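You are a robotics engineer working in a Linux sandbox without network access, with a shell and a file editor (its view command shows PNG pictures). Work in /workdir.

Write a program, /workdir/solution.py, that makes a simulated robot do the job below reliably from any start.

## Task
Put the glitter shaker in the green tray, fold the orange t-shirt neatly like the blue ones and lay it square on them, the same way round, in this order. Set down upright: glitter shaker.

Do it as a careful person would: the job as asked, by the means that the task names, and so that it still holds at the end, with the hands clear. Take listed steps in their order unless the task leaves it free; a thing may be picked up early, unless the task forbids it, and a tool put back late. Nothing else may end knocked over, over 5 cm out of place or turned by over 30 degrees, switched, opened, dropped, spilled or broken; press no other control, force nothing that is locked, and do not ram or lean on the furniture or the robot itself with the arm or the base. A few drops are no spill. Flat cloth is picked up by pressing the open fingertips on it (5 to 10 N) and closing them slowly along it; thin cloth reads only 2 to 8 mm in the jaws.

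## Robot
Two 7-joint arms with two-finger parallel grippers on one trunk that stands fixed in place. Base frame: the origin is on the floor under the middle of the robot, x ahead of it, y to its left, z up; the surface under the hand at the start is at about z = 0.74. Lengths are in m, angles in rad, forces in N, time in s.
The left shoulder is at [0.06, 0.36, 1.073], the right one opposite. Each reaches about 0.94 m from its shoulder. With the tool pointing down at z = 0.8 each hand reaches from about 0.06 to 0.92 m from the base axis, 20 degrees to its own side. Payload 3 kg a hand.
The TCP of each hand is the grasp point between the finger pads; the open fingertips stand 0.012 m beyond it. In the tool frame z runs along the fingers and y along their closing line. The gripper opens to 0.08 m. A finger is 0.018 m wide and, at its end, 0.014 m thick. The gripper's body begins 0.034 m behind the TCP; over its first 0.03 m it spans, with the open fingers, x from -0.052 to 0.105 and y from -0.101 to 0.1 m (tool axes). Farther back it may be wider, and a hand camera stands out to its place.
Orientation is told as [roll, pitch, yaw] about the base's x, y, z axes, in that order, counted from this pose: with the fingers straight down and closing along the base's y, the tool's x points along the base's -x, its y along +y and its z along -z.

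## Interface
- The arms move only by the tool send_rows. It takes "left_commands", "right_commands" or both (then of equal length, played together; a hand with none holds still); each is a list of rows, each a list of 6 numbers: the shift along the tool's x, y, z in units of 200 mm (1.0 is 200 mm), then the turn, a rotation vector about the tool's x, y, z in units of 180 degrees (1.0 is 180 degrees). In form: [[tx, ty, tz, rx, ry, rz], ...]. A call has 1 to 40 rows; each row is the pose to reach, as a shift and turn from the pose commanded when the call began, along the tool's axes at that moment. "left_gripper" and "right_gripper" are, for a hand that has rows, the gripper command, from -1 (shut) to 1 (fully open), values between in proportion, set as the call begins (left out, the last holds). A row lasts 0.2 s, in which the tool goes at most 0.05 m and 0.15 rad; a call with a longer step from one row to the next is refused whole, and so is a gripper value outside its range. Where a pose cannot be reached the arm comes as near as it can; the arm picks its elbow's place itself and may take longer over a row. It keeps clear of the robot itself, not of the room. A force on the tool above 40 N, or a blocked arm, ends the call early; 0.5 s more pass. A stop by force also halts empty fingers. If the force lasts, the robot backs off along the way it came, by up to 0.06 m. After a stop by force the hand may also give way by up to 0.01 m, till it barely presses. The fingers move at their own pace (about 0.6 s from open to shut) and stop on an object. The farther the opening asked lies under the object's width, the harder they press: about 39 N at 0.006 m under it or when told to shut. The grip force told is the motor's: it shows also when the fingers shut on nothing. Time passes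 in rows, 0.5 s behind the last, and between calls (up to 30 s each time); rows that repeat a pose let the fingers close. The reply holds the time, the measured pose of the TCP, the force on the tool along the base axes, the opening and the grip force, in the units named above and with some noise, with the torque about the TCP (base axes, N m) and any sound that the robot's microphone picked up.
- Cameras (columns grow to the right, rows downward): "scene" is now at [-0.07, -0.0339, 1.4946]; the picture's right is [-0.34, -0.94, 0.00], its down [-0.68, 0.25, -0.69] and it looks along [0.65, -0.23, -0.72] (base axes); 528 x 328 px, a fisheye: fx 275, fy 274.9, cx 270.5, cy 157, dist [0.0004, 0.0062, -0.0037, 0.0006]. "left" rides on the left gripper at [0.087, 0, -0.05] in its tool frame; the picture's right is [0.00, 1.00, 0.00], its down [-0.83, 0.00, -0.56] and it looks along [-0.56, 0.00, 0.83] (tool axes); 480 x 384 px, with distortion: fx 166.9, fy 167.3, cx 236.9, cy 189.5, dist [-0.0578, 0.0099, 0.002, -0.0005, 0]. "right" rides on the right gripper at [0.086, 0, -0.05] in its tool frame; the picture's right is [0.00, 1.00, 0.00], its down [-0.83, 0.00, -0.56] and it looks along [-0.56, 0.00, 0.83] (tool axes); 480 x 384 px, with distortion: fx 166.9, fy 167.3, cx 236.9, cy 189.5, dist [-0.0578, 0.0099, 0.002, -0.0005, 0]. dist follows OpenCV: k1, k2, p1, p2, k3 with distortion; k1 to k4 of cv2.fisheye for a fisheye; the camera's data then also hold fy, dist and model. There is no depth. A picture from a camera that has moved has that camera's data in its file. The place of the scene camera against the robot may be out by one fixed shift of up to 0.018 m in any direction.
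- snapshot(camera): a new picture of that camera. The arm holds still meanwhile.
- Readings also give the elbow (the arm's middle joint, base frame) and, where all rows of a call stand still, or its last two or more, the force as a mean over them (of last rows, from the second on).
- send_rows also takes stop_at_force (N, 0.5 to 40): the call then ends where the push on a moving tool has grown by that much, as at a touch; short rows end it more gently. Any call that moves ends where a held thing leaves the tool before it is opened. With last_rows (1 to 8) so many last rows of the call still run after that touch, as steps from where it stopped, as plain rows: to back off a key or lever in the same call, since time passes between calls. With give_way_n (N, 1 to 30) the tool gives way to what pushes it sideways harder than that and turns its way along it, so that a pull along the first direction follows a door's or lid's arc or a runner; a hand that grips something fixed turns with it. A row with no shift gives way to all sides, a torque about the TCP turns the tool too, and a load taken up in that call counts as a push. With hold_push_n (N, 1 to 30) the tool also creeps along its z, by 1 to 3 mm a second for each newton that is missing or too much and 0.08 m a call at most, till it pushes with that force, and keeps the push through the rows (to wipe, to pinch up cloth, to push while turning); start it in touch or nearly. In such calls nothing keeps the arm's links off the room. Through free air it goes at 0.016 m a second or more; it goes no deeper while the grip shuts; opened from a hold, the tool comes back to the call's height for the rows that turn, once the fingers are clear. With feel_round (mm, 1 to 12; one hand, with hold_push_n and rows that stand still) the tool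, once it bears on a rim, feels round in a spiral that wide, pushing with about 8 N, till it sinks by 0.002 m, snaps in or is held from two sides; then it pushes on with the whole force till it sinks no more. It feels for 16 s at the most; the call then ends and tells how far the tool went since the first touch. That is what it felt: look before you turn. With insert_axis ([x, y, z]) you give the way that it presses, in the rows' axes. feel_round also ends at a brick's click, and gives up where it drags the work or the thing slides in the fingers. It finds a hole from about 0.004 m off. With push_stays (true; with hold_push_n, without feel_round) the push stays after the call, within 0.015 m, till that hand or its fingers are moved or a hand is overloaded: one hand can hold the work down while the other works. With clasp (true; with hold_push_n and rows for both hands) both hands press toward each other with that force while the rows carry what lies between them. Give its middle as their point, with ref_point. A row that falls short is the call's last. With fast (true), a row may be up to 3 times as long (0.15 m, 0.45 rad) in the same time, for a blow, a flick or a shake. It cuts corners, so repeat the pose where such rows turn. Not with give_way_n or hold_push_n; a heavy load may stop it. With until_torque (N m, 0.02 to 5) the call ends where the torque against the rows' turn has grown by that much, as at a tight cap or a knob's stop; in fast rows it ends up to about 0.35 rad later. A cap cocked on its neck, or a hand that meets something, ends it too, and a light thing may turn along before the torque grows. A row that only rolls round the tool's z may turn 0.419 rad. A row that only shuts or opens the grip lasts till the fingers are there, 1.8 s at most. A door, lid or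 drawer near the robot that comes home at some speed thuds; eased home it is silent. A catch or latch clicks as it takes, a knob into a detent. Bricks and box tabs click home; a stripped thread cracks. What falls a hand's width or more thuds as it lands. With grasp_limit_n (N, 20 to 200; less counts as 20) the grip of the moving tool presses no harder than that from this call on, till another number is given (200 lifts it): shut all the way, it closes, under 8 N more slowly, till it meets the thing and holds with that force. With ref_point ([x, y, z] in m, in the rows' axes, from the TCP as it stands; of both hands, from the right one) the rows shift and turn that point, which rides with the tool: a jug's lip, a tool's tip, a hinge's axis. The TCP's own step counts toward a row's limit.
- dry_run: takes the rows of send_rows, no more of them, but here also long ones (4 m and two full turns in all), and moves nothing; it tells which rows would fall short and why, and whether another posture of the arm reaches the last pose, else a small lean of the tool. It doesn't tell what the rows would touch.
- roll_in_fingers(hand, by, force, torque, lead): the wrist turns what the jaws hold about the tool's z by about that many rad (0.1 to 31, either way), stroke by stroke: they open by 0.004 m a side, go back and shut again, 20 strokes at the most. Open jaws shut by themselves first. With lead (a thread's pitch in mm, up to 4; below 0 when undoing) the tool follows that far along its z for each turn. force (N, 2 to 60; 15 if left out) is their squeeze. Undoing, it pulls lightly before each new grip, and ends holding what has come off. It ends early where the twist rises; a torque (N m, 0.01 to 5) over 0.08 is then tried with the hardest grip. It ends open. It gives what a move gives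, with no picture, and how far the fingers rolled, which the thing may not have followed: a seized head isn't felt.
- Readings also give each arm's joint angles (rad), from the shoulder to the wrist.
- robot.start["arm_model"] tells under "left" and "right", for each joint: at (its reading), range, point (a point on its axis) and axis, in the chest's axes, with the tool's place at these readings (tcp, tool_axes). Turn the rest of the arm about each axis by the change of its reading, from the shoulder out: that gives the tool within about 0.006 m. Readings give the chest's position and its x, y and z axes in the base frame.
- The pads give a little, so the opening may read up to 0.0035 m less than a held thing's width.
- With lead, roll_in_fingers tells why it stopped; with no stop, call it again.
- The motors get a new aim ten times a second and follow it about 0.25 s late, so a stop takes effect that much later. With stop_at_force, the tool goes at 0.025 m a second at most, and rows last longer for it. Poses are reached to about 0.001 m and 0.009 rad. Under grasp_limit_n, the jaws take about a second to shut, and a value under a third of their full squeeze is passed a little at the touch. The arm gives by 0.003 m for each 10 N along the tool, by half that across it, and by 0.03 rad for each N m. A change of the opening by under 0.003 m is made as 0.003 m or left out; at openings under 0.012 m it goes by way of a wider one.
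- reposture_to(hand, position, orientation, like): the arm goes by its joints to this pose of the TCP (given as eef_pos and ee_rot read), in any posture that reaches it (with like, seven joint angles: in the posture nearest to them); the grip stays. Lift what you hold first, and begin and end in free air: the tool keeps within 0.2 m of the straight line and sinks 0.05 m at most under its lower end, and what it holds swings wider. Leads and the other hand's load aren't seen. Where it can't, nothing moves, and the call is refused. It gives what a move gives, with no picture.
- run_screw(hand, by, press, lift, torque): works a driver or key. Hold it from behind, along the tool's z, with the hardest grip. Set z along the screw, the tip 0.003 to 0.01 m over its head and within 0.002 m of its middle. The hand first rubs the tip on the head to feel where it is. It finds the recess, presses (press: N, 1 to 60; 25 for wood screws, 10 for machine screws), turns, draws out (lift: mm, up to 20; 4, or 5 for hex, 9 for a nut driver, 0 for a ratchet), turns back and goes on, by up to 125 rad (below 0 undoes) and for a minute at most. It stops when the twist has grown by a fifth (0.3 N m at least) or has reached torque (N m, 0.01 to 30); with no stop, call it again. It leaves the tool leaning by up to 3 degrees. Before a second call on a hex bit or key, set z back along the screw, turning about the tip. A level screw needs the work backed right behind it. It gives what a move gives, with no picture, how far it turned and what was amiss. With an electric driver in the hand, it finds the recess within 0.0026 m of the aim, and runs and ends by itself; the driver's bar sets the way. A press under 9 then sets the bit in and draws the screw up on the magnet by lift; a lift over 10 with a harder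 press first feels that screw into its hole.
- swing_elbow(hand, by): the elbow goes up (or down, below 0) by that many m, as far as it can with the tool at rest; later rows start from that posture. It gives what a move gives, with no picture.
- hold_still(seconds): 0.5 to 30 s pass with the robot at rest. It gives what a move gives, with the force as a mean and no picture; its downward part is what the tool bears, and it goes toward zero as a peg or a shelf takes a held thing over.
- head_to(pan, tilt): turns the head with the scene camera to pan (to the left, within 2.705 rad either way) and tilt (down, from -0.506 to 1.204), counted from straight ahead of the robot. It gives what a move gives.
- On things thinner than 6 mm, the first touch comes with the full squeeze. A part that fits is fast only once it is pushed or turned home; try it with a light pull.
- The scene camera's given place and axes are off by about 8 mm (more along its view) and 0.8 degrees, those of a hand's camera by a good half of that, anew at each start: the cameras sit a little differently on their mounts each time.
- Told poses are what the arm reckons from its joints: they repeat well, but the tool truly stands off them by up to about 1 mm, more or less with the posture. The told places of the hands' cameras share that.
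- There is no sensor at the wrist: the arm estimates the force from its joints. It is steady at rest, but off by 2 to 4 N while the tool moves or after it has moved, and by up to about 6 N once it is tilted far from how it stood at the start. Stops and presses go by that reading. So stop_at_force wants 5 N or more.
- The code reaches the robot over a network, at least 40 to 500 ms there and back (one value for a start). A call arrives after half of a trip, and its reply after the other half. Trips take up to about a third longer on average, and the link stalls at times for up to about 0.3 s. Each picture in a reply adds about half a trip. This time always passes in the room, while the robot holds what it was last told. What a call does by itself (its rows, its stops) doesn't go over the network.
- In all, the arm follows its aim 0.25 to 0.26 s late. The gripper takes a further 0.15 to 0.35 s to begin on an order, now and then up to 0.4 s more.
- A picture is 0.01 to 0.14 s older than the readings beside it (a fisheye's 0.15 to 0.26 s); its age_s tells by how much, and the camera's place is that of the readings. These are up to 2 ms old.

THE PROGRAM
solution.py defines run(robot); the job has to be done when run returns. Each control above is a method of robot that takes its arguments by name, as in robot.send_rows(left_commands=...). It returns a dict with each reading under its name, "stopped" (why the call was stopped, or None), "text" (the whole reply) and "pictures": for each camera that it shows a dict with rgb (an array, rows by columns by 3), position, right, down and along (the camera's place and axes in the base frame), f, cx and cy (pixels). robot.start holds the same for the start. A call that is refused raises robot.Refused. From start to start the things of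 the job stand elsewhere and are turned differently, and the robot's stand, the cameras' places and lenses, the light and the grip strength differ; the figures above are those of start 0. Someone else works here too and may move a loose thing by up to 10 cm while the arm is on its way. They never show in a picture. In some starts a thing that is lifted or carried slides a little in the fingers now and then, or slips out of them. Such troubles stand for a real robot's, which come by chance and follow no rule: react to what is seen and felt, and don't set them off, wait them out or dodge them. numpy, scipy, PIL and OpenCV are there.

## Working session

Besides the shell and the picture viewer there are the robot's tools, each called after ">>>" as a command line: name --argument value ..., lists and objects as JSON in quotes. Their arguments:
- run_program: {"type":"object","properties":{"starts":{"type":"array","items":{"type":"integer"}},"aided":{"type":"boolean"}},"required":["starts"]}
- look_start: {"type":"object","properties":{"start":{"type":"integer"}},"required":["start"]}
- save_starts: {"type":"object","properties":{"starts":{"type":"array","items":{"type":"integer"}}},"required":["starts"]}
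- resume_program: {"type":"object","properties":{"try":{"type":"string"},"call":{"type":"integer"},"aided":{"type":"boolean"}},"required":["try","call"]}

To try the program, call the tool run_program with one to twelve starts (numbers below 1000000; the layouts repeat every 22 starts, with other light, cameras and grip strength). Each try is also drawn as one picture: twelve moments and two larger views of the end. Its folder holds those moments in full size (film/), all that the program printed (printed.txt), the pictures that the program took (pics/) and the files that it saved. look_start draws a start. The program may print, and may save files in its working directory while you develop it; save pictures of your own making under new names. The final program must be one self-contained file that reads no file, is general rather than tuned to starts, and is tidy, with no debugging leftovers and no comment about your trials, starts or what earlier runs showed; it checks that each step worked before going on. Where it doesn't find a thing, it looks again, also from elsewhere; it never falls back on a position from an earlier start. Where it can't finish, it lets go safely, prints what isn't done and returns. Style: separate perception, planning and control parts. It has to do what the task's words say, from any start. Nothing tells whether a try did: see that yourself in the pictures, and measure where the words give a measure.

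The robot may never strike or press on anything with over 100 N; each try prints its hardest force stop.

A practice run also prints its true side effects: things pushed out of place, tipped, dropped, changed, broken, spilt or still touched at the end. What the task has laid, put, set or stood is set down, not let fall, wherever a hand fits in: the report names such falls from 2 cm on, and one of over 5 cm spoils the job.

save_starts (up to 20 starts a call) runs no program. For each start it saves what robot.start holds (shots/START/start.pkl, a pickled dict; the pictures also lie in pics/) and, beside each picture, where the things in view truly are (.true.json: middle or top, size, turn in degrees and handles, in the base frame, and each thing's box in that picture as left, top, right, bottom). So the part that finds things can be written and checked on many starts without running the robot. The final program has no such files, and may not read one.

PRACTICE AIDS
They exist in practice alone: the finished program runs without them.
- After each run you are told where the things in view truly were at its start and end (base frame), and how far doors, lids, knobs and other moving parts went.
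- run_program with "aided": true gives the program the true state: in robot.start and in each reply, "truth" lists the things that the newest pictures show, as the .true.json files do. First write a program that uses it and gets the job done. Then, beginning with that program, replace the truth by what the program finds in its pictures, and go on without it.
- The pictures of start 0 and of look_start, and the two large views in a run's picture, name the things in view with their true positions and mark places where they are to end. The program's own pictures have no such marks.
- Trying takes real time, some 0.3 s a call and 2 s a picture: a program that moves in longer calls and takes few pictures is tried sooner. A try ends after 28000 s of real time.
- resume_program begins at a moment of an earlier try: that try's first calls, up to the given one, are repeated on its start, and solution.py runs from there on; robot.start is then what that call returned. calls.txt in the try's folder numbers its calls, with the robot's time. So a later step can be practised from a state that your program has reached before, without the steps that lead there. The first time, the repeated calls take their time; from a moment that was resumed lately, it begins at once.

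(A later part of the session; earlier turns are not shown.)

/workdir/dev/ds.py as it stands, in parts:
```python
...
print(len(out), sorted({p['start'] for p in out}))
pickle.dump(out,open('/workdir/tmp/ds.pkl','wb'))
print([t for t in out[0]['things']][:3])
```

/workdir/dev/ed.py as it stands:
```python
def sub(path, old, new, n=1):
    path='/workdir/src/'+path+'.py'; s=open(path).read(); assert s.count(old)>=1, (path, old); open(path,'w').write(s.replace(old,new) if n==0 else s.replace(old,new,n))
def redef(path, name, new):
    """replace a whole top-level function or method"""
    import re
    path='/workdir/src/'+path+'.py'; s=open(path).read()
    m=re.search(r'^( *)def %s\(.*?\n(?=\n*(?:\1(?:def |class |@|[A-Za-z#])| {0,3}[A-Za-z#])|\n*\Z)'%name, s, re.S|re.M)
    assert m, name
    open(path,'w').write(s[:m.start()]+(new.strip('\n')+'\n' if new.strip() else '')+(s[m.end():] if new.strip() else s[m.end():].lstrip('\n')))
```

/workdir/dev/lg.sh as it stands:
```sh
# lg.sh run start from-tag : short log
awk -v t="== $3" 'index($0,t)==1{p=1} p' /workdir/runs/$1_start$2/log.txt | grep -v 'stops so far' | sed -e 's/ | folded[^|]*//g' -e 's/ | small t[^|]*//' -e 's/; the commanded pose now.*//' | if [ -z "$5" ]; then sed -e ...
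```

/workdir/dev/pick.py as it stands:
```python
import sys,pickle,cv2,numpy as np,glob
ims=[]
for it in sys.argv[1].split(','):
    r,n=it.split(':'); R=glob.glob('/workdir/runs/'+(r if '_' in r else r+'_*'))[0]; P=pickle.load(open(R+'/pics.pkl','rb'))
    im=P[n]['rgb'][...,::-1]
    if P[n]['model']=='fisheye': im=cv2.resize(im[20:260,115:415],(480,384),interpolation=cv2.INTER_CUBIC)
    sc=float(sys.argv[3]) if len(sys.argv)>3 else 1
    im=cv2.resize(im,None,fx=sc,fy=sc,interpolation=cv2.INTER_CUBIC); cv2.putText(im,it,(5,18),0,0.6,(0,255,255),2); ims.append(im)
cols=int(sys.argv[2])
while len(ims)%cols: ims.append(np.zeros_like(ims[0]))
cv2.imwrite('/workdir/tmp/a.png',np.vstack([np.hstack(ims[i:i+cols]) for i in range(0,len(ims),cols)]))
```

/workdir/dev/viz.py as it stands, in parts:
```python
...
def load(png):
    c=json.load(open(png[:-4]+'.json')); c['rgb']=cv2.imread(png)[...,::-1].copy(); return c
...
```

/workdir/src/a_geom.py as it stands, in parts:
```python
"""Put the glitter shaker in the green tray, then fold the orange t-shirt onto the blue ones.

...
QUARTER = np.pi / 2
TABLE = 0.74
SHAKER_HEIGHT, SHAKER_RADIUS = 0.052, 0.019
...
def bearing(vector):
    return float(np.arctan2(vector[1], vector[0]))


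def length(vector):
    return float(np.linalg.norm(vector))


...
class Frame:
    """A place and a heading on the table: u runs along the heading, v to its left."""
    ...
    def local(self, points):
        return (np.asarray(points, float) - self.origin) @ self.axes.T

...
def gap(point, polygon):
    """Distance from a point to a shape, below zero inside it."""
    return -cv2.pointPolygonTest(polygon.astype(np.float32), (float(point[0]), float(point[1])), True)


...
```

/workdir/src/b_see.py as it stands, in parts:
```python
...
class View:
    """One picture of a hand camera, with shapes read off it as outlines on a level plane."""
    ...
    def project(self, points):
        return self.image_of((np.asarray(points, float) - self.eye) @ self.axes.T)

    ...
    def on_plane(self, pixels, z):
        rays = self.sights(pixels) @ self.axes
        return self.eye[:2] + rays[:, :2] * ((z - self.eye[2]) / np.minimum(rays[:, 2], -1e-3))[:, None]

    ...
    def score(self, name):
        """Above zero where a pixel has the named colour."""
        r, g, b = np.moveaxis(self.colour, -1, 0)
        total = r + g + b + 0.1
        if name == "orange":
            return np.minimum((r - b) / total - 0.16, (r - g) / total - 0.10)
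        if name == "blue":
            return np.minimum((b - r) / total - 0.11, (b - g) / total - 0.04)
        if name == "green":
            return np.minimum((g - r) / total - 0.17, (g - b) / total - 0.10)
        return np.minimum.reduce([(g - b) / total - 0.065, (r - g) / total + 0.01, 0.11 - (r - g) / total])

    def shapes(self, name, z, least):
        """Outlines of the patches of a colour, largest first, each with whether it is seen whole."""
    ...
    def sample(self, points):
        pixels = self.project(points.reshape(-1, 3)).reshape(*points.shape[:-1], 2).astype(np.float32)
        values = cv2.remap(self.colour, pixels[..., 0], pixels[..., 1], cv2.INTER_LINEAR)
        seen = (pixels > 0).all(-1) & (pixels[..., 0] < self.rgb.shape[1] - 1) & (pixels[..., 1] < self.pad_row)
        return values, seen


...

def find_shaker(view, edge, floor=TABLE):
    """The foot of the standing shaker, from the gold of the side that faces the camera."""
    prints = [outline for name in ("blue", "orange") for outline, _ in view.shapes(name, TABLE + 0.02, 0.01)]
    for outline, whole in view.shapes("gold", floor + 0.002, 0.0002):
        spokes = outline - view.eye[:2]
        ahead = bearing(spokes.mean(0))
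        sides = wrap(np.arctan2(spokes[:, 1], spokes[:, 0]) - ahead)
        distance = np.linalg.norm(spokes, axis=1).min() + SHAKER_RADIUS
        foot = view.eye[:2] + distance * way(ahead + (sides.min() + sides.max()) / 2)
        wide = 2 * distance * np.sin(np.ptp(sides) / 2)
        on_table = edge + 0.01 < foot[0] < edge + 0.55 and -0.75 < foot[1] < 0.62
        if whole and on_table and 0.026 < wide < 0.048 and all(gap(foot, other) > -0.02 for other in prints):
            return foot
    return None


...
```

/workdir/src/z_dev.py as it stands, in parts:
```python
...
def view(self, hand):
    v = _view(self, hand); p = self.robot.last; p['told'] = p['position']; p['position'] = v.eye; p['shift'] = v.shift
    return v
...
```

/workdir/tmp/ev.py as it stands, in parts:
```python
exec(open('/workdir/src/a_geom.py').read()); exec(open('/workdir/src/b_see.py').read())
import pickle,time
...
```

```bash
cd /workdir; cat > dev/zoomsh.py <<'E'
exec(open('/workdir/src/a_geom.py').read()); exec(open('/workdir/src/b_see.py').read())
import pickle,random
D=pickle.load(open('/workdir/tmp/ds.pkl','rb')); ims=[]
random.seed(1); random.shuffle(D)
for p in D:
    t=[t for t in p['things'] if t['name']=='glitter shaker']
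    if not t or p['name'][0] not in 'ab': continue
    q=dict(p,position=p['told']); v=View(q,p['shift']); c=np.array(t[0]['centre'])
    u,w=v.project([c])[0]
    if not(20<u<460 and 20<w<v.pad_row): continue
    r=int(167*0.055/((c-v.eye)@v.axes[2]))
    im=cv2.getRectSubPix(v.colour,(2*r,2*r),(float(u),float(w))); im=cv2.resize(im,(120,120),interpolation=cv2.INTER_CUBIC)
    im=np.clip(im*190,0,255).astype(np.uint8); cv2.putText(im,'%d %s'%(p['start'],p['name']),(2,12),0,0.4,(255,0,0),1); ims.append(im)
    if len(ims)==72: break
cv2.imwrite('/workdir/tmp/a.png',np.vstack([np.hstack(ims[i:i+12]) for i in range(0,72,12)])[...,::-1])
E
python3 dev/zoomsh.py
```

```text
(no output)
```

View /workdir/tmp/a.png

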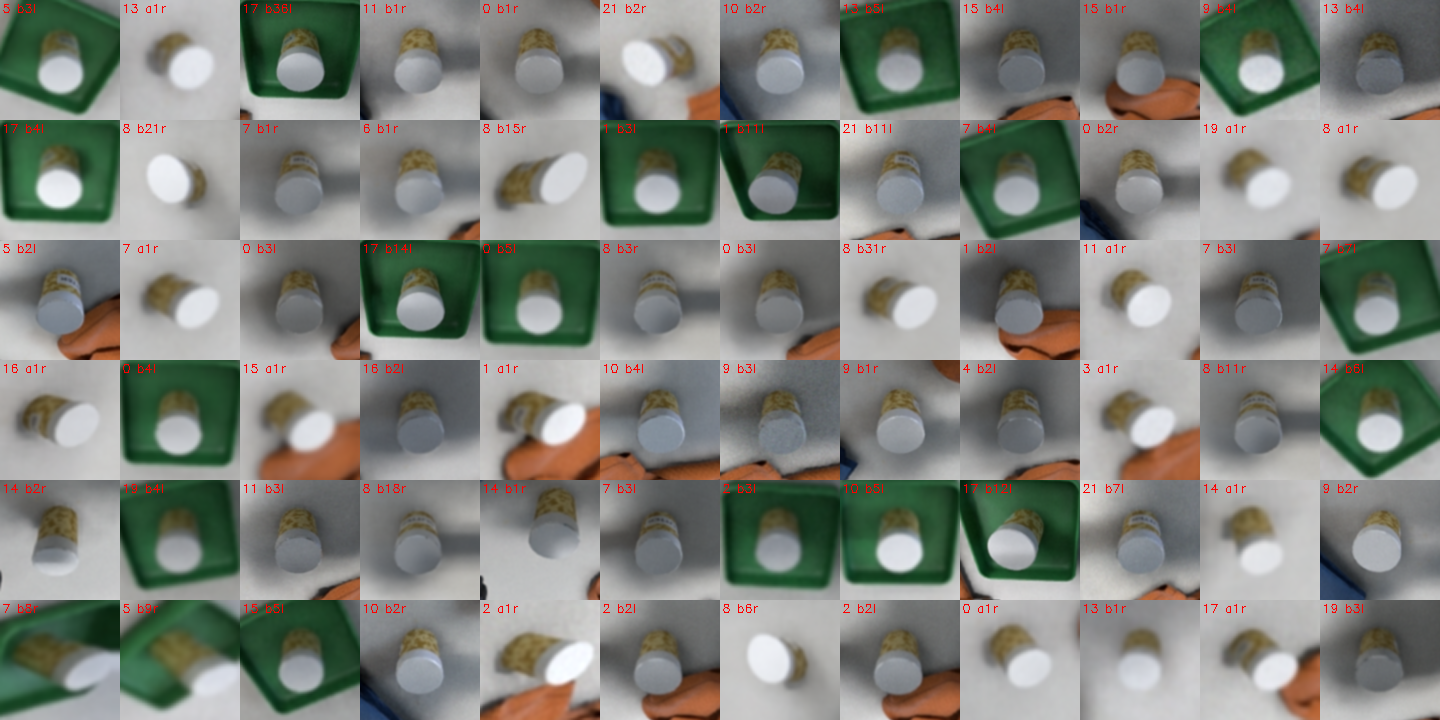

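```bash
cd /workdir; cat > tmp/edit1.py <<'E'
exec(open('/workdir/dev/ed.py').read())
redef('b_see','find_shaker','''
def shaker_likeness(view, feet, floor):
    """For each place, how much the picture is like a shaker standing there: gold side, plain lid, no gold around."""
    def ring(radius, angles, heights):
        return [(radius * np.cos(angle), radius * np.sin(angle), z) for angle in angles for z in heights]

    front, body = np.linspace(-1.2, 1.2, 7), np.linspace(0.003, 0.034, 5)
    parts = [ring(SHAKER_RADIUS, front, body), ring(SHAKER_RADIUS + 0.005, (-QUARTER, QUARTER), body),
             ring(SHAKER_RADIUS + 0.005, front, [0.0]), ring(SHAKER_RADIUS, front, [0.045]),
             ring(0.6 * SHAKER_RADIUS, np.arange(6), [SHAKER_HEIGHT])]
    facing = view.eye[:2] - feet
    facing = np.c_[facing / np.linalg.norm(facing, axis=1, keepdims=True), np.zeros(len(feet))]
    axes = np.stack([facing, np.cross([0.0, 0.0, 1.0], facing), np.broadcast_to([0.0, 0.0, 1.0], facing.shape)], 1)
    values, seen = view.sample(np.c_[feet, np.full(len(feet), floor)][:, None] + np.vstack(parts) @ axes)
    cuts = np.cumsum([len(part) for part in parts])
    side, beside, before, rim, _ = (part.mean(1) for part in np.split(goldness(values), cuts[:-1], axis=1))
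    lid = values[:, cuts[-2]:]
    tint = (np.ptp(lid, axis=-1) / (lid.sum(-1) + 0.1)).mean(1)
    return np.where(seen[:, :cuts[0]].all(1), side - (beside + before + rim) / 2 - 4 * np.maximum(tint - 0.05, 0.0), -1.0)


def find_shaker(view, edge, floor=TABLE):
    """The foot of the standing shaker."""
    pixels = np.argwhere(goldness(view.colour[:view.pad_row]) > 0.4)[:, ::-1]
    if len(pixels) < 8:
        return None
    spokes = view.on_plane(pixels, floor + 0.018) - view.eye[:2]
    feet = view.eye[:2] + spokes * (1 + SHAKER_RADIUS / np.linalg.norm(spokes, axis=1, keepdims=True))
    feet = np.unique((feet / 0.005).round(), axis=0) * 0.005
    feet = feet[(edge + 0.01 < feet[:, 0]) & (feet[:, 0] < edge + 0.5) & (-0.75 < feet[:, 1]) & (feet[:, 1] < 0.58)]
    shirts = [outline for name in ("blue", "orange") for outline, _ in view.shapes(name, TABLE + 0.02, 0.01)]
    feet = np.array([foot for foot in feet if all(gap(foot, shirt) > -0.01 for shirt in shirts)])
    if not len(feet):
        return None
    steps = np.arange(-0.012, 0.0121, 0.001)
    feet = feet[np.argmax(shaker_likeness(view, feet, floor))] + np.stack(np.meshgrid(steps, steps), -1).reshape(-1, 2)
    likeness = shaker_likeness(view, feet, floor)
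    view.last = likeness.max()
    return feet[likeness > 0.85 * likeness.max()].mean(0) if likeness.max() > 0.05 else None
''')
sub('b_see','''        if name == "green":
            return np.minimum((g - r) / total - 0.17, (g - b) / total - 0.10)
        return np.minimum.reduce([(g - b) / total - 0.065, (r - g) / total + 0.01, 0.11 - (r - g) / total])
''','''        return np.minimum((g - r) / total - 0.17, (g - b) / total - 0.10)
''')
sub('b_see','''def shaker_likeness(''','''def goldness(colours):
    """From 0 to 1: how golden colours are; neither orange nor green counts."""
    r, g, b = np.moveaxis(colours, -1, 0)
    return np.clip(np.minimum(r - b, g - b - 0.7 * (r - g)) / (r + g + b + 0.1) / 0.12, 0.0, 1.0)


def shaker_likeness(''')
E
python3 tmp/edit1.py; cat > dev/tsh.py <<'E'
exec(open('/workdir/src/a_geom.py').read()); exec(open('/workdir/src/b_see.py').read())
import pickle,random,time
D=pickle.load(open('/workdir/tmp/ds.pkl','rb')); res=[]; t0=time.time()
for p in D:
    t=[t for t in p['things'] if t['name']=='glitter shaker']
    q=dict(p,position=p['told']); v=View(q,p['shift']); v.last=-9
    c=np.array(t[0]['centre']) if t else None
    floor=c[2]-0.026 if t and c[2]<0.775 else TABLE
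    f=find_shaker(v,0.509,floor)
    vis=False
    if t:
        u,w=v.project([c])[0]; vis=20<u<460 and 15<w<v.pad_row-10 and c[2]<0.775 and t[0]['tilt']<5
        d=c[:2]-v.eye[:2]; dist=length(c-v.eye); ang=np.degrees(np.arctan2(length(d),v.eye[2]-c[2]))
    if f is not None and t: e=Frame(c,bearing(d)).local(f)
    else: e=np.array([np.nan,np.nan])
    res.append((p['run'],p['name'],vis,v.last,e[0],e[1],dist if t else 0,ang if t else 0,floor))
pickle.dump(res,open('/workdir/tmp/res.pkl','wb')); print(time.time()-t0)
good=[r for r in res if r[2] and np.hypot(r[4],r[5])<0.015]
for lo,hi in((0,0.2),(0.2,0.3),(0.3,0.4),(0.4,1)):
  for fl in (0,1):
    g=np.array([r[3:8] for r in good if lo<r[6]<=hi and (r[8]>0.742)==fl])
    if len(g): print(lo,hi,'tray' if fl else 'table',len(g),'score pct',np.percentile(g[:,0],[0,5,50]).round(2),'radial',(1000*np.percentile(g[:,1],[0,50,100])).round(1),'side',(1000*np.percentile(g[:,2],[0,50,100])).round(1))
print('missed / wrong while visible')
for r in res:
    if r[2] and not np.hypot(r[4],r[5])<0.015: print(r[:2],np.round(r[3:8],3))
print('false')
for r in res:
    if not r[2] and r[3]>0.05 and not np.hypot(r[4],r[5])<0.015: print(r[:2],np.round(r[3:8],3))
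E
python3 dev/tsh.py
```

```text
15.41867995262146
0 0.2 table 44 score pct [0.23 0.25 0.49] radial [-1.7  1.4  3.1] side [-2.4 -0.4  1.8]
0 0.2 tray 5 score pct [0.63 0.63 0.65] radial [-1.1 -0.6  3.4] side [-1.2 -0.5 -0.3]
0.2 0.3 tray 18 score pct [0.4  0.42 0.63] radial [-2.7  1.   3.8] side [-3.  -0.1  1.5]
0.3 0.4 table 20 score pct [0.16 0.23 0.38] radial [-3.2  1.1 10.6] side [-3.9  0.3  5.9]
0.3 0.4 tray 11 score pct [0.53 0.53 0.7 ] radial [-2.7  1.4  6.4] side [-1.5 -0.6  3. ]
0.4 1 table 10 score pct [0.35 0.36 0.45] radial [-1.3  1.9  4.3] side [-4.6  0.3  3.9]
0.4 1 tray 125 score pct [0.45 0.55 0.74] radial [-14.    0.9  13.2] side [-7.8 -0.1  6.7]
missed / wrong while visible
('041_start1', 'e0l') [ 5.6100e-01 -1.6000e-02  3.0000e-03  5.4900e-01  5.3648e+01]
('044_start14', 'b1r') [ 5.7900e-01 -2.2000e-02  1.1000e-02  1.8200e-01  4.3974e+01]
('050_start21', 'b1r') [-9.       nan    nan  0.377 31.908]
false
('036_start10', 'a0l') [ 1.080e-01 -8.970e-01  6.200e-02  8.420e-01  6.939e+01]
('036_start4', 'a0l') [ 6.000e-02 -3.980e-01  2.970e-01  6.350e-01  6.188e+01]
('036_start9', 'a0l') [ 0.104 -0.441 -0.077  0.846 69.3  ]
('037_start3', 'b5r') [4.2200e-01 2.0600e-01 8.0000e-03 1.0100e-01 5.6091e+01]
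('037_start3', 'b6r') [3.8600e-01 2.0400e-01 1.0000e-02 1.0100e-01 5.5939e+01]
('037_start3', 'b7r') [4.0600e-01 2.0500e-01 1.1000e-02 1.0100e-01 5.5824e+01]
('037_start3', 'b8r') [4.1300e-01 2.0600e-01 7.0000e-03 1.0100e-01 5.5764e+01]
('037_start3', 'b11l') [ 5.900e-02 -9.970e-01  1.000e-03  7.330e-01  8.471e+01]
('037_start4', 'b11l') [3.610e-01 2.420e-01 3.900e-02 1.030e-01 5.952e+01]
('037_start4', 'b12l') [3.500e-01 2.400e-01 3.600e-02 1.030e-01 5.905e+01]
('037_start4', 'b13l') [3.5400e-01 2.4000e-01 3.5000e-02 1.0300e-01 5.8935e+01]
('037_start7', 'a0l') [ 6.5000e-02 -7.7700e-01  5.3000e-02  6.8700e-01  6.4097e+01]
('037_start9', 'e1r') [ 1.0800e-01 -3.0000e-02 -7.0000e-03  6.2900e-01  5.9547e+01]
('041_start9', 'g1r') [ 0.07  -0.744 -0.1    0.703 64.054]
('043_start5', 'b6r') [ 5.4000e-02 -8.3300e-01 -1.3800e-01  7.6200e-01  6.6252e+01]
('044_start14', 'a0l') [ 0.079 -0.413 -0.107  0.856 69.135]
('044_start9', 'g1r') [ 1.7000e-01 -3.3000e-02 -8.0000e-03  6.8700e-01  6.3326e+01]
('050_start13', 'a0l') [ 0.094 -0.894  0.076  0.794 67.21 ]
('050_start19', 'h0r') [ 0.186 -0.791 -0.085  0.88  69.603]
('050_start19', 'h1r') [ 2.5500e-01 -2.9000e-02 -5.0000e-03  6.9800e-01  6.4033e+01]
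('050_start21', 'a0l') [ 9.4000e-02 -7.9900e-01  5.9000e-02  7.9000e-01  6.7585e+01]
('050_start21', 'b6l') [ 1.120e-01 -7.080e-01 -5.100e-02  6.600e-01  6.188e+01]
('050_start3', 'b2l') [ 0.076 -0.782  0.068  0.692 63.935]
('051_start11', 'a0l') [ 8.3000e-02 -8.7300e-01  6.2000e-02  7.7300e-01  6.7245e+01]
('051_start15', 'a0l') [ 0.086 -0.813  0.069  0.721 64.865]
('051_start15', 'a3l') [ 9.2000e-02 -8.0700e-01 -6.0000e-03  6.6500e-01  6.1688e+01]
('051_start15', 'b3l') [ 1.0100e-01 -7.7100e-01 -2.9000e-02  6.3500e-01  6.0167e+01]
('051_start17', 'a0l') [ 9.4000e-02 -3.3800e-01 -5.0000e-02  7.3500e-01  6.5504e+01]
('051_start17', 'b7r') [ 6.4000e-02 -8.1200e-01 -1.3600e-01  7.4900e-01  6.5195e+01]
('051_start2', 'h1r') [ 7.9000e-02 -3.3000e-02 -0.0000e+00  7.5900e-01  6.6273e+01]
('051_start6', 'h0r') [ 1.8800e-01 -8.0000e-01 -5.9000e-02  9.2500e-01  7.0274e+01]
('051_start7', 'h1r') [ 8.2000e-02 -1.9000e-02 -1.7000e-02  7.2500e-01  6.4663e+01]
('051_start8', 'a0l') [ 7.6000e-02 -7.9900e-01  5.0000e-02  7.0900e-01  6.4311e+01]
```

```bash
cd /workdir; python3 dev/pick.py 050_start21:b1r,044_start14:b1r,050_start19:h0r 3 1; W=170 bash dev/lg.sh 050 21 b 12 t;  W=170 bash dev/lg.sh 044 14 b 12 t
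```

```text
== b call 4 real 4
  5 PIC b0r glitter [0.656, -0.312, 0.766] -108.0 0 | shirt ABCD [[0.675, 0.055, 0.767], [0.655, 0.014, 0.742], [0.737, 0.146, 0.758], [0.715, -0.309, 0.741]] N [0.711, -
  6 t6 n4 r[0.5497, -0.2995, 1.0294] F[0.8, 0.1, -0.4] w0.08
  7 PIC b1r glitter [0.656, -0.312, 0.766] -108.0 0 | shirt ABCD [[0.675, 0.055, 0.767], [0.655, 0.014, 0.742], [0.737, 0.146, 0.758], [0.715, -0.309, 0.741]] N [0.711, -
  8 t8 n6 r[0.7, -0.0997, 1.0303] F[-0.4, -0.8, 0.0] w0.08
  9 PIC b2r glitter [0.656, -0.312, 0.766] -108.0 0 | shirt ABCD [[0.675, 0.055, 0.767], [0.655, 0.014, 0.742], [0.737, 0.146, 0.758], [0.715, -0.309, 0.741]] N [0.711, -
  10 t12 n9 r[0.7207, -0.4981, 1.031] F[0.1, -2.2, -0.3] w0.08
  11 PIC b3r glitter [0.656, -0.312, 0.766] -108.0 0 | shirt ABCD [[0.675, 0.055, 0.767], [0.655, 0.014, 0.742], [0.737, 0.146, 0.758], [0.715, -0.309, 0.741]] N [0.711, 
  12 t13 n1 l[0.5795, 0.4007, 1.0205] F[-0.6, -0.4, 0.0] w0.08
  13 t16 n8 r[0.6584, -0.3096, 0.8496] F[-0.4, 1.2, 1.5] w0.08
  14 PIC b4r glitter [0.656, -0.312, 0.766] -108.0 0 | shirt ABCD [[0.675, 0.055, 0.767], [0.655, 0.014, 0.742], [0.737, 0.146, 0.758], [0.715, -0.309, 0.741]] N [0.711, 
  15 t18 n5 r[0.6571, -0.314, 0.7665] F[-0.8, -0.6, 0.3] w0.08
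== b call 4 real 4
  5 PIC b0r glitter [0.788, -0.342, 0.766] 146.0 0 | shirt ABCD [[0.74, 0.151, 0.767], [0.721, 0.109, 0.742], [0.797, 0.245, 0.758], [0.795, -0.212, 0.741]] N [0.783, -0.
  6 t5 n1 l[0.5799, 0.3999, 1.02] F[0.2, -1.3, -0.6] w0.08
  7 t7 n10 r[0.7903, -0.3468, 0.8498] F[0.1, -1.4, -1.4] w0.08
  8 PIC b1r glitter [0.83, -0.327, 0.766] 141.0 0 | shirt ABCD [[0.74, 0.151, 0.767], [0.721, 0.109, 0.742], [0.797, 0.245, 0.758], [0.795, -0.212, 0.741]] N [0.783, -0.0
  9 t8 n1 l[0.5798, 0.3999, 1.0201] F[0.2, -1.4, -0.4] w0.08
  10 t10 n4 r[0.8069, -0.3375, 0.8493] F[0.2, -0.7, -1.2] w0.08
  11 PIC b2r glitter [0.865, -0.313, 0.766] 140.0 0 | shirt ABCD [[0.74, 0.151, 0.767], [0.721, 0.109, 0.742], [0.797, 0.245, 0.758], [0.795, -0.212, 0.741]] N [0.783, -0
  12 t11 n1 l[0.5797, 0.4, 1.0201] F[0.2, -1.7, -0.2] w0.08
  13 t13 n8 r[0.8668, -0.3154, 0.8492] F[0.9, -2.9, -1.3] w0.08
  14 PIC b3r glitter [0.865, -0.313, 0.766] 140.0 0 | shirt ABCD [[0.74, 0.151, 0.767], [0.721, 0.109, 0.742], [0.797, 0.245, 0.758], [0.795, -0.212, 0.741]] N [0.783, -0
  15 t15 n5 r[0.867, -0.3154, 0.766] F[1.5, -2.0, -1.5] w0.08
```

View /workdir/tmp/a.png

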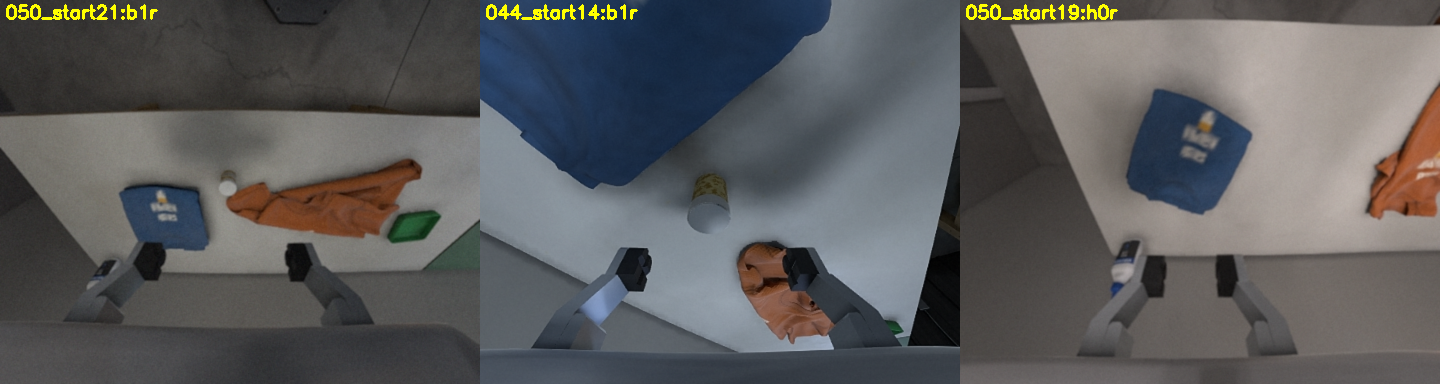

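```bash
cd /workdir; python3 - <<'E'
exec(open('/workdir/dev/ed.py').read())
sub('b_see','goldness(view.colour[:view.pad_row]) > 0.4)','goldness(view.colour[:view.pad_row]) > 0.25)')
sub('b_see','if len(pixels) < 8:','if len(pixels) < 4:')
sub('b_see','''    feet = np.array([foot for foot in feet if all(gap(foot, shirt) > -0.01 for shirt in shirts)])''','''    feet = np.array([foot for foot in feet
                     if length(foot - view.eye[:2]) < 0.5 and all(gap(foot, shirt) > -0.01 for shirt in shirts)])''')
sub('b_see','view.shapes(name, TABLE + 0.02, 0.01)]','view.shapes(name, TABLE + 0.02, 0.003)]')
sub('b_see','if likeness.max() > 0.05 else','if likeness.max() > 0.14 else')
E
python3 dev/tsh.py; cat runs/*/log.txt runs/*/printed.txt 2>/dev/null | grep '>>' | sed -E 's/[0-9.-]+/N/g' | cut -c1-150 | sort | uniq -c | sort -rn | head -30
```

```text
15.322460174560547
0 0.2 table 44 score pct [0.23 0.25 0.49] radial [-1.7  1.4  3.1] side [-2.4 -0.4  1.8]
0 0.2 tray 5 score pct [0.63 0.63 0.65] radial [-1.1 -0.6  3.4] side [-1.2 -0.5 -0.3]
0.2 0.3 tray 18 score pct [0.4  0.42 0.63] radial [-2.7  1.   3.8] side [-3.  -0.1  1.5]
0.3 0.4 table 20 score pct [0.16 0.23 0.38] radial [-3.2  1.1 10.6] side [-2.6  0.3  5.9]
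0.3 0.4 tray 11 score pct [0.53 0.53 0.7 ] radial [-2.7  1.4  6.4] side [-1.5 -0.6  3. ]
0.4 1 table 10 score pct [0.35 0.36 0.45] radial [-1.3  1.9  4.3] side [-4.6  0.3  3.9]
0.4 1 tray 117 score pct [0.45 0.55 0.74] radial [-14.    0.9   6.8] side [-7.8 -0.2  6.7]
missed / wrong while visible
('037_start0', 'e1r') [-9.       nan    nan  0.626 59.212]
('037_start2', 'e1r') [-9.       nan    nan  0.642 60.547]
('041_start1', 'e0l') [ 5.6100e-01 -1.6000e-02  3.0000e-03  5.4900e-01  5.3648e+01]
('043_start5', 'b9r') [ 0.061    nan    nan  0.599 59.282]
('044_start14', 'b1r') [ 5.7900e-01 -2.2000e-02  1.1000e-02  1.8200e-01  4.3974e+01]
('044_start3', 'g2r') [-9.       nan    nan  0.654 61.763]
('050_start21', 'b1r') [ 0.112    nan    nan  0.377 31.908]
('050_start21', 'h1r') [ 0.148 -0.544 -0.133  0.643 60.577]
('050_start21', 'j0r') [-9.       nan    nan  0.612 60.044]
('051_start11', 'h1r') [-9.       nan    nan  0.741 65.147]
('051_start15', 'h1r') [-9.       nan    nan  0.711 64.196]
false
('036_start10', 'a0l') [ 0.108    nan    nan  0.842 69.39 ]
('036_start4', 'a0l') [5.100e-02       nan       nan 6.350e-01 6.188e+01]
('036_start9', 'a0l') [ 0.081    nan    nan  0.846 69.3  ]
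('037_start0', 'a0l') [ 0.081    nan    nan  0.782 66.357]
('037_start3', 'b5r') [4.2200e-01 2.0600e-01 8.0000e-03 1.0100e-01 5.6091e+01]
('037_start3', 'b6r') [3.8600e-01 2.0400e-01 1.0000e-02 1.0100e-01 5.5939e+01]
('037_start3', 'b7r') [4.0600e-01 2.0500e-01 1.1000e-02 1.0100e-01 5.5824e+01]
('037_start3', 'b8r') [4.1300e-01 2.0600e-01 7.0000e-03 1.0100e-01 5.5764e+01]
('037_start3', 'b11l') [5.900e-02       nan       nan 7.330e-01 8.471e+01]
('037_start4', 'b11l') [3.610e-01 2.420e-01 3.900e-02 1.030e-01 5.952e+01]
('037_start4', 'b12l') [3.500e-01 2.400e-01 3.600e-02 1.030e-01 5.905e+01]
('037_start4', 'b13l') [3.5400e-01 2.4000e-01 3.5000e-02 1.0300e-01 5.8935e+01]
('037_start7', 'a0l') [ 0.065    nan    nan  0.687 64.097]
('041_start9', 'b7r') [ 0.077    nan    nan  0.686 63.427]
('041_start9', 'g1r') [5.5000e-02        nan        nan 7.0300e-01 6.4054e+01]
('043_start5', 'b6r') [ 0.07     nan    nan  0.762 66.252]
('044_start10', 'g5r') [ 0.068    nan    nan  0.613 59.27 ]
('044_start14', 'a0l') [ 0.079    nan    nan  0.856 69.135]
('044_start9', 'g1r') [ 0.085    nan    nan  0.687 63.326]
('044_start9', 'g2r') [5.5000e-02        nan        nan 6.7500e-01 6.2852e+01]
('050_start13', 'a0l') [ 0.094    nan    nan  0.794 67.21 ]
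('050_start19', 'a0l') [5.8000e-02        nan        nan 7.6100e-01 6.7282e+01]
('050_start19', 'h0r') [ 0.186 -0.791 -0.085  0.88  69.603]
('050_start19', 'h1r') [ 0.192 -0.634 -0.109  0.698 64.033]
('050_start21', 'a0l') [ 0.094    nan    nan  0.79  67.585]
('050_start21', 'b6l') [ 0.112    nan    nan  0.66  61.88 ]
('050_start3', 'b2l') [ 0.076    nan    nan  0.692 63.935]
('051_start11', 'a0l') [ 0.083    nan    nan  0.773 67.245]
('051_start15', 'a0l') [ 0.086    nan    nan  0.721 64.865]
('051_start15', 'a3l') [ 0.089    nan    nan  0.665 61.688]
('051_start15', 'b3l') [ 0.101    nan    nan  0.635 60.167]
('051_start17', 'a0l') [ 0.087    nan    nan  0.735 65.504]
('051_start17', 'b7r') [6.4000e-02        nan        nan 7.4900e-01 6.5195e+01]
('051_start6', 'h0r') [ 1.8800e-01 -8.0000e-01 -5.9000e-02  9.2500e-01  7.0274e+01]
('051_start8', 'a0l') [ 0.076    nan    nan  0.709 64.311]
    105   >> stopped in row N (right hand): the force on the tool changed by as much as was asked; the commanded pose now lies on the row's line, as far along
     71   >> stops so far: N, the hardest at N N
     58   >> stopped in row N (left hand): the force on the tool changed by as much as was asked; the commanded pose now lies on the row's line, as far along 
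     16   >> stopped in row N (right hand): the force on the tool passed its limit at N N (the readings are from after the stop); the commanded pose is now th
      7   >> right hand out of reach, approached as far as the arm can: row N (row N: the arm is stretched; short by N m and N rad)
      6   >> left hand out of reach, approached as far as the arm can: row N (row N: the arm is stretched; short by N m and N rad)
      4     >> right hand out of reach, approached as far as the arm can: row N (row N: the arm is stretched; short by N m and N rad)
      4     >> left hand out of reach, approached as far as the arm can: row N (row N: the arm would meet the other arm; short by N m and N rad)
      3   >> stopped in row N (left hand): the force on the tool passed its limit at N N (the readings are from after the stop); the commanded pose is now the
      3   >> right hand out of reach, approached as far as the arm can: row N (row N: the arm would meet the other arm; short by N m and N rad)
      2   >> left hand out of reach, approached as far as the arm can: row N (row N: the arm would meet the other arm; short by N m and N rad)
      2     >> right hand out of reach, approached as far as the arm can: row N (row N: the arm would meet the other arm; short by N m and N rad)
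      2     >> left hand out of reach, approached as far as the arm can: row N (row N: the arm is stretched; short by N m and N rad)
      1   >> stopped in row N (right hand): the held thing left the tool; the commanded pose is now the measured one
      1   >> stopped in row N (left hand): the force on the tool passed its limit at N N (the readings are from after the stop) (hand on the other arm); the c
      1   >> right hand out of reach, approached as far as the arm can: row N (row N: joint N at its end (N is at the shoulder); short by N m and N rad)
      1     >> stopped in row N (right hand): the force on the tool changed by as much as was asked; the commanded pose now lies on the row's line, as far alo
      1     >> stopped in row N (left hand): the force on the tool changed by as much as was asked; the commanded pose now lies on the row's line, as far alon
```

```bash
cd /workdir; grep -l 'held thing left' runs/*/log.txt runs/*/printed.txt; f=$(grep -l 'held thing left' runs/*/log.txt | head -1); grep -B8 -A8 'held thing left' $f | cut -c1-200; grep -h 'passed its limit' runs/*/log.txt | sed -E 's/.*limit at ([0-9.]+) N.*/\1/' | sort -n | tr '\n' ' '; ls runs/051_start0 runs/051_start0/film | head -40
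```

```text
runs/040_start5/log.txt
runs/040_start5/printed.txt
  6 t10 n3 r[0.6224, -0.2083, 0.7944] F[0.8, -1.0, 1.2] w0.0369
  7 t12 n3 r[0.6227, -0.2085, 0.7901] F[0.6, -1.3, 1.6] w0.0369
  >> stopped in row 3 (right hand): the force on the tool changed by as much as was asked; the commanded pose now lies on the row's line, as far along as the tool got
  8 t13 n1 r[0.6227, -0.2085, 0.7901] F[0.5, -1.1, 1.4] w0.0521
  9 t14 n1 r[0.6205, -0.2074, 0.8014] F[1.8, -0.7, 1.2] w0.0521
  10 t16 n2 r[0.618, -0.2102, 0.7895] F[0.5, -1.5, 0.7] w0.0601
  11 t18 n1 r[0.618, -0.2102, 0.7895] F[0.5, -1.5, 0.7] w0.0369
  12 t20 n3 r[0.6193, -0.2098, 0.8041] F[1.0, -0.8, 0.3] w0.0
  >> stopped in row 3 (right hand): the held thing left the tool; the commanded pose is now the measured one
FAIL a Trouble('a move ended early: stopped in row 3 (right hand): the held thing left the tool; the commanded pose is now the measured one')
Traceback (most recent call last):
  File "solution.py", line 832, in dev_run
    getattr(job, step)() if isinstance(step, str) else step(job)
                                                       ~~~~^^^^^
  File "solution.py", line 855, in test
    A.move({h:g.shifted(up=0.02)},{h:g.shifted(up=0.004)},step=0.02)
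    ~~~~~~^^^^^^^^^^^^^^^^^^^^^^^^^^^^^^^^^^^^^^^^^^^^^^^^^^^^^^^^^^
  File "solution.py", line 547, in move
    raise Trouble("a move ended early: " + ended)
<run_path>.Trouble: a move ended early: stopped in row 3 (right hand): the held thing left the tool; the commanded pose is now the measured one
40 40 40 40 40 40 40 40 40 40 40 40 40 40 40 40 40 40 40 40 40 40 40 40 40 40 40 40 40 40 40 40 40 40 40 40 40 40 40 40 40 40 40 40 runs/051_start0:
calls.txt
film
film.png
log.txt
pics
pics.pkl
printed.txt
solution.py
states.pkl

runs/051_start0/film:
00_0s.png
01_18s.png
02_39s.png
03_73s.png
04_92s.png
05_98s.png
06_108s.png
07_125s.png
08_150s.png
09_194s.png
10_231s.png
11_246s.png
```

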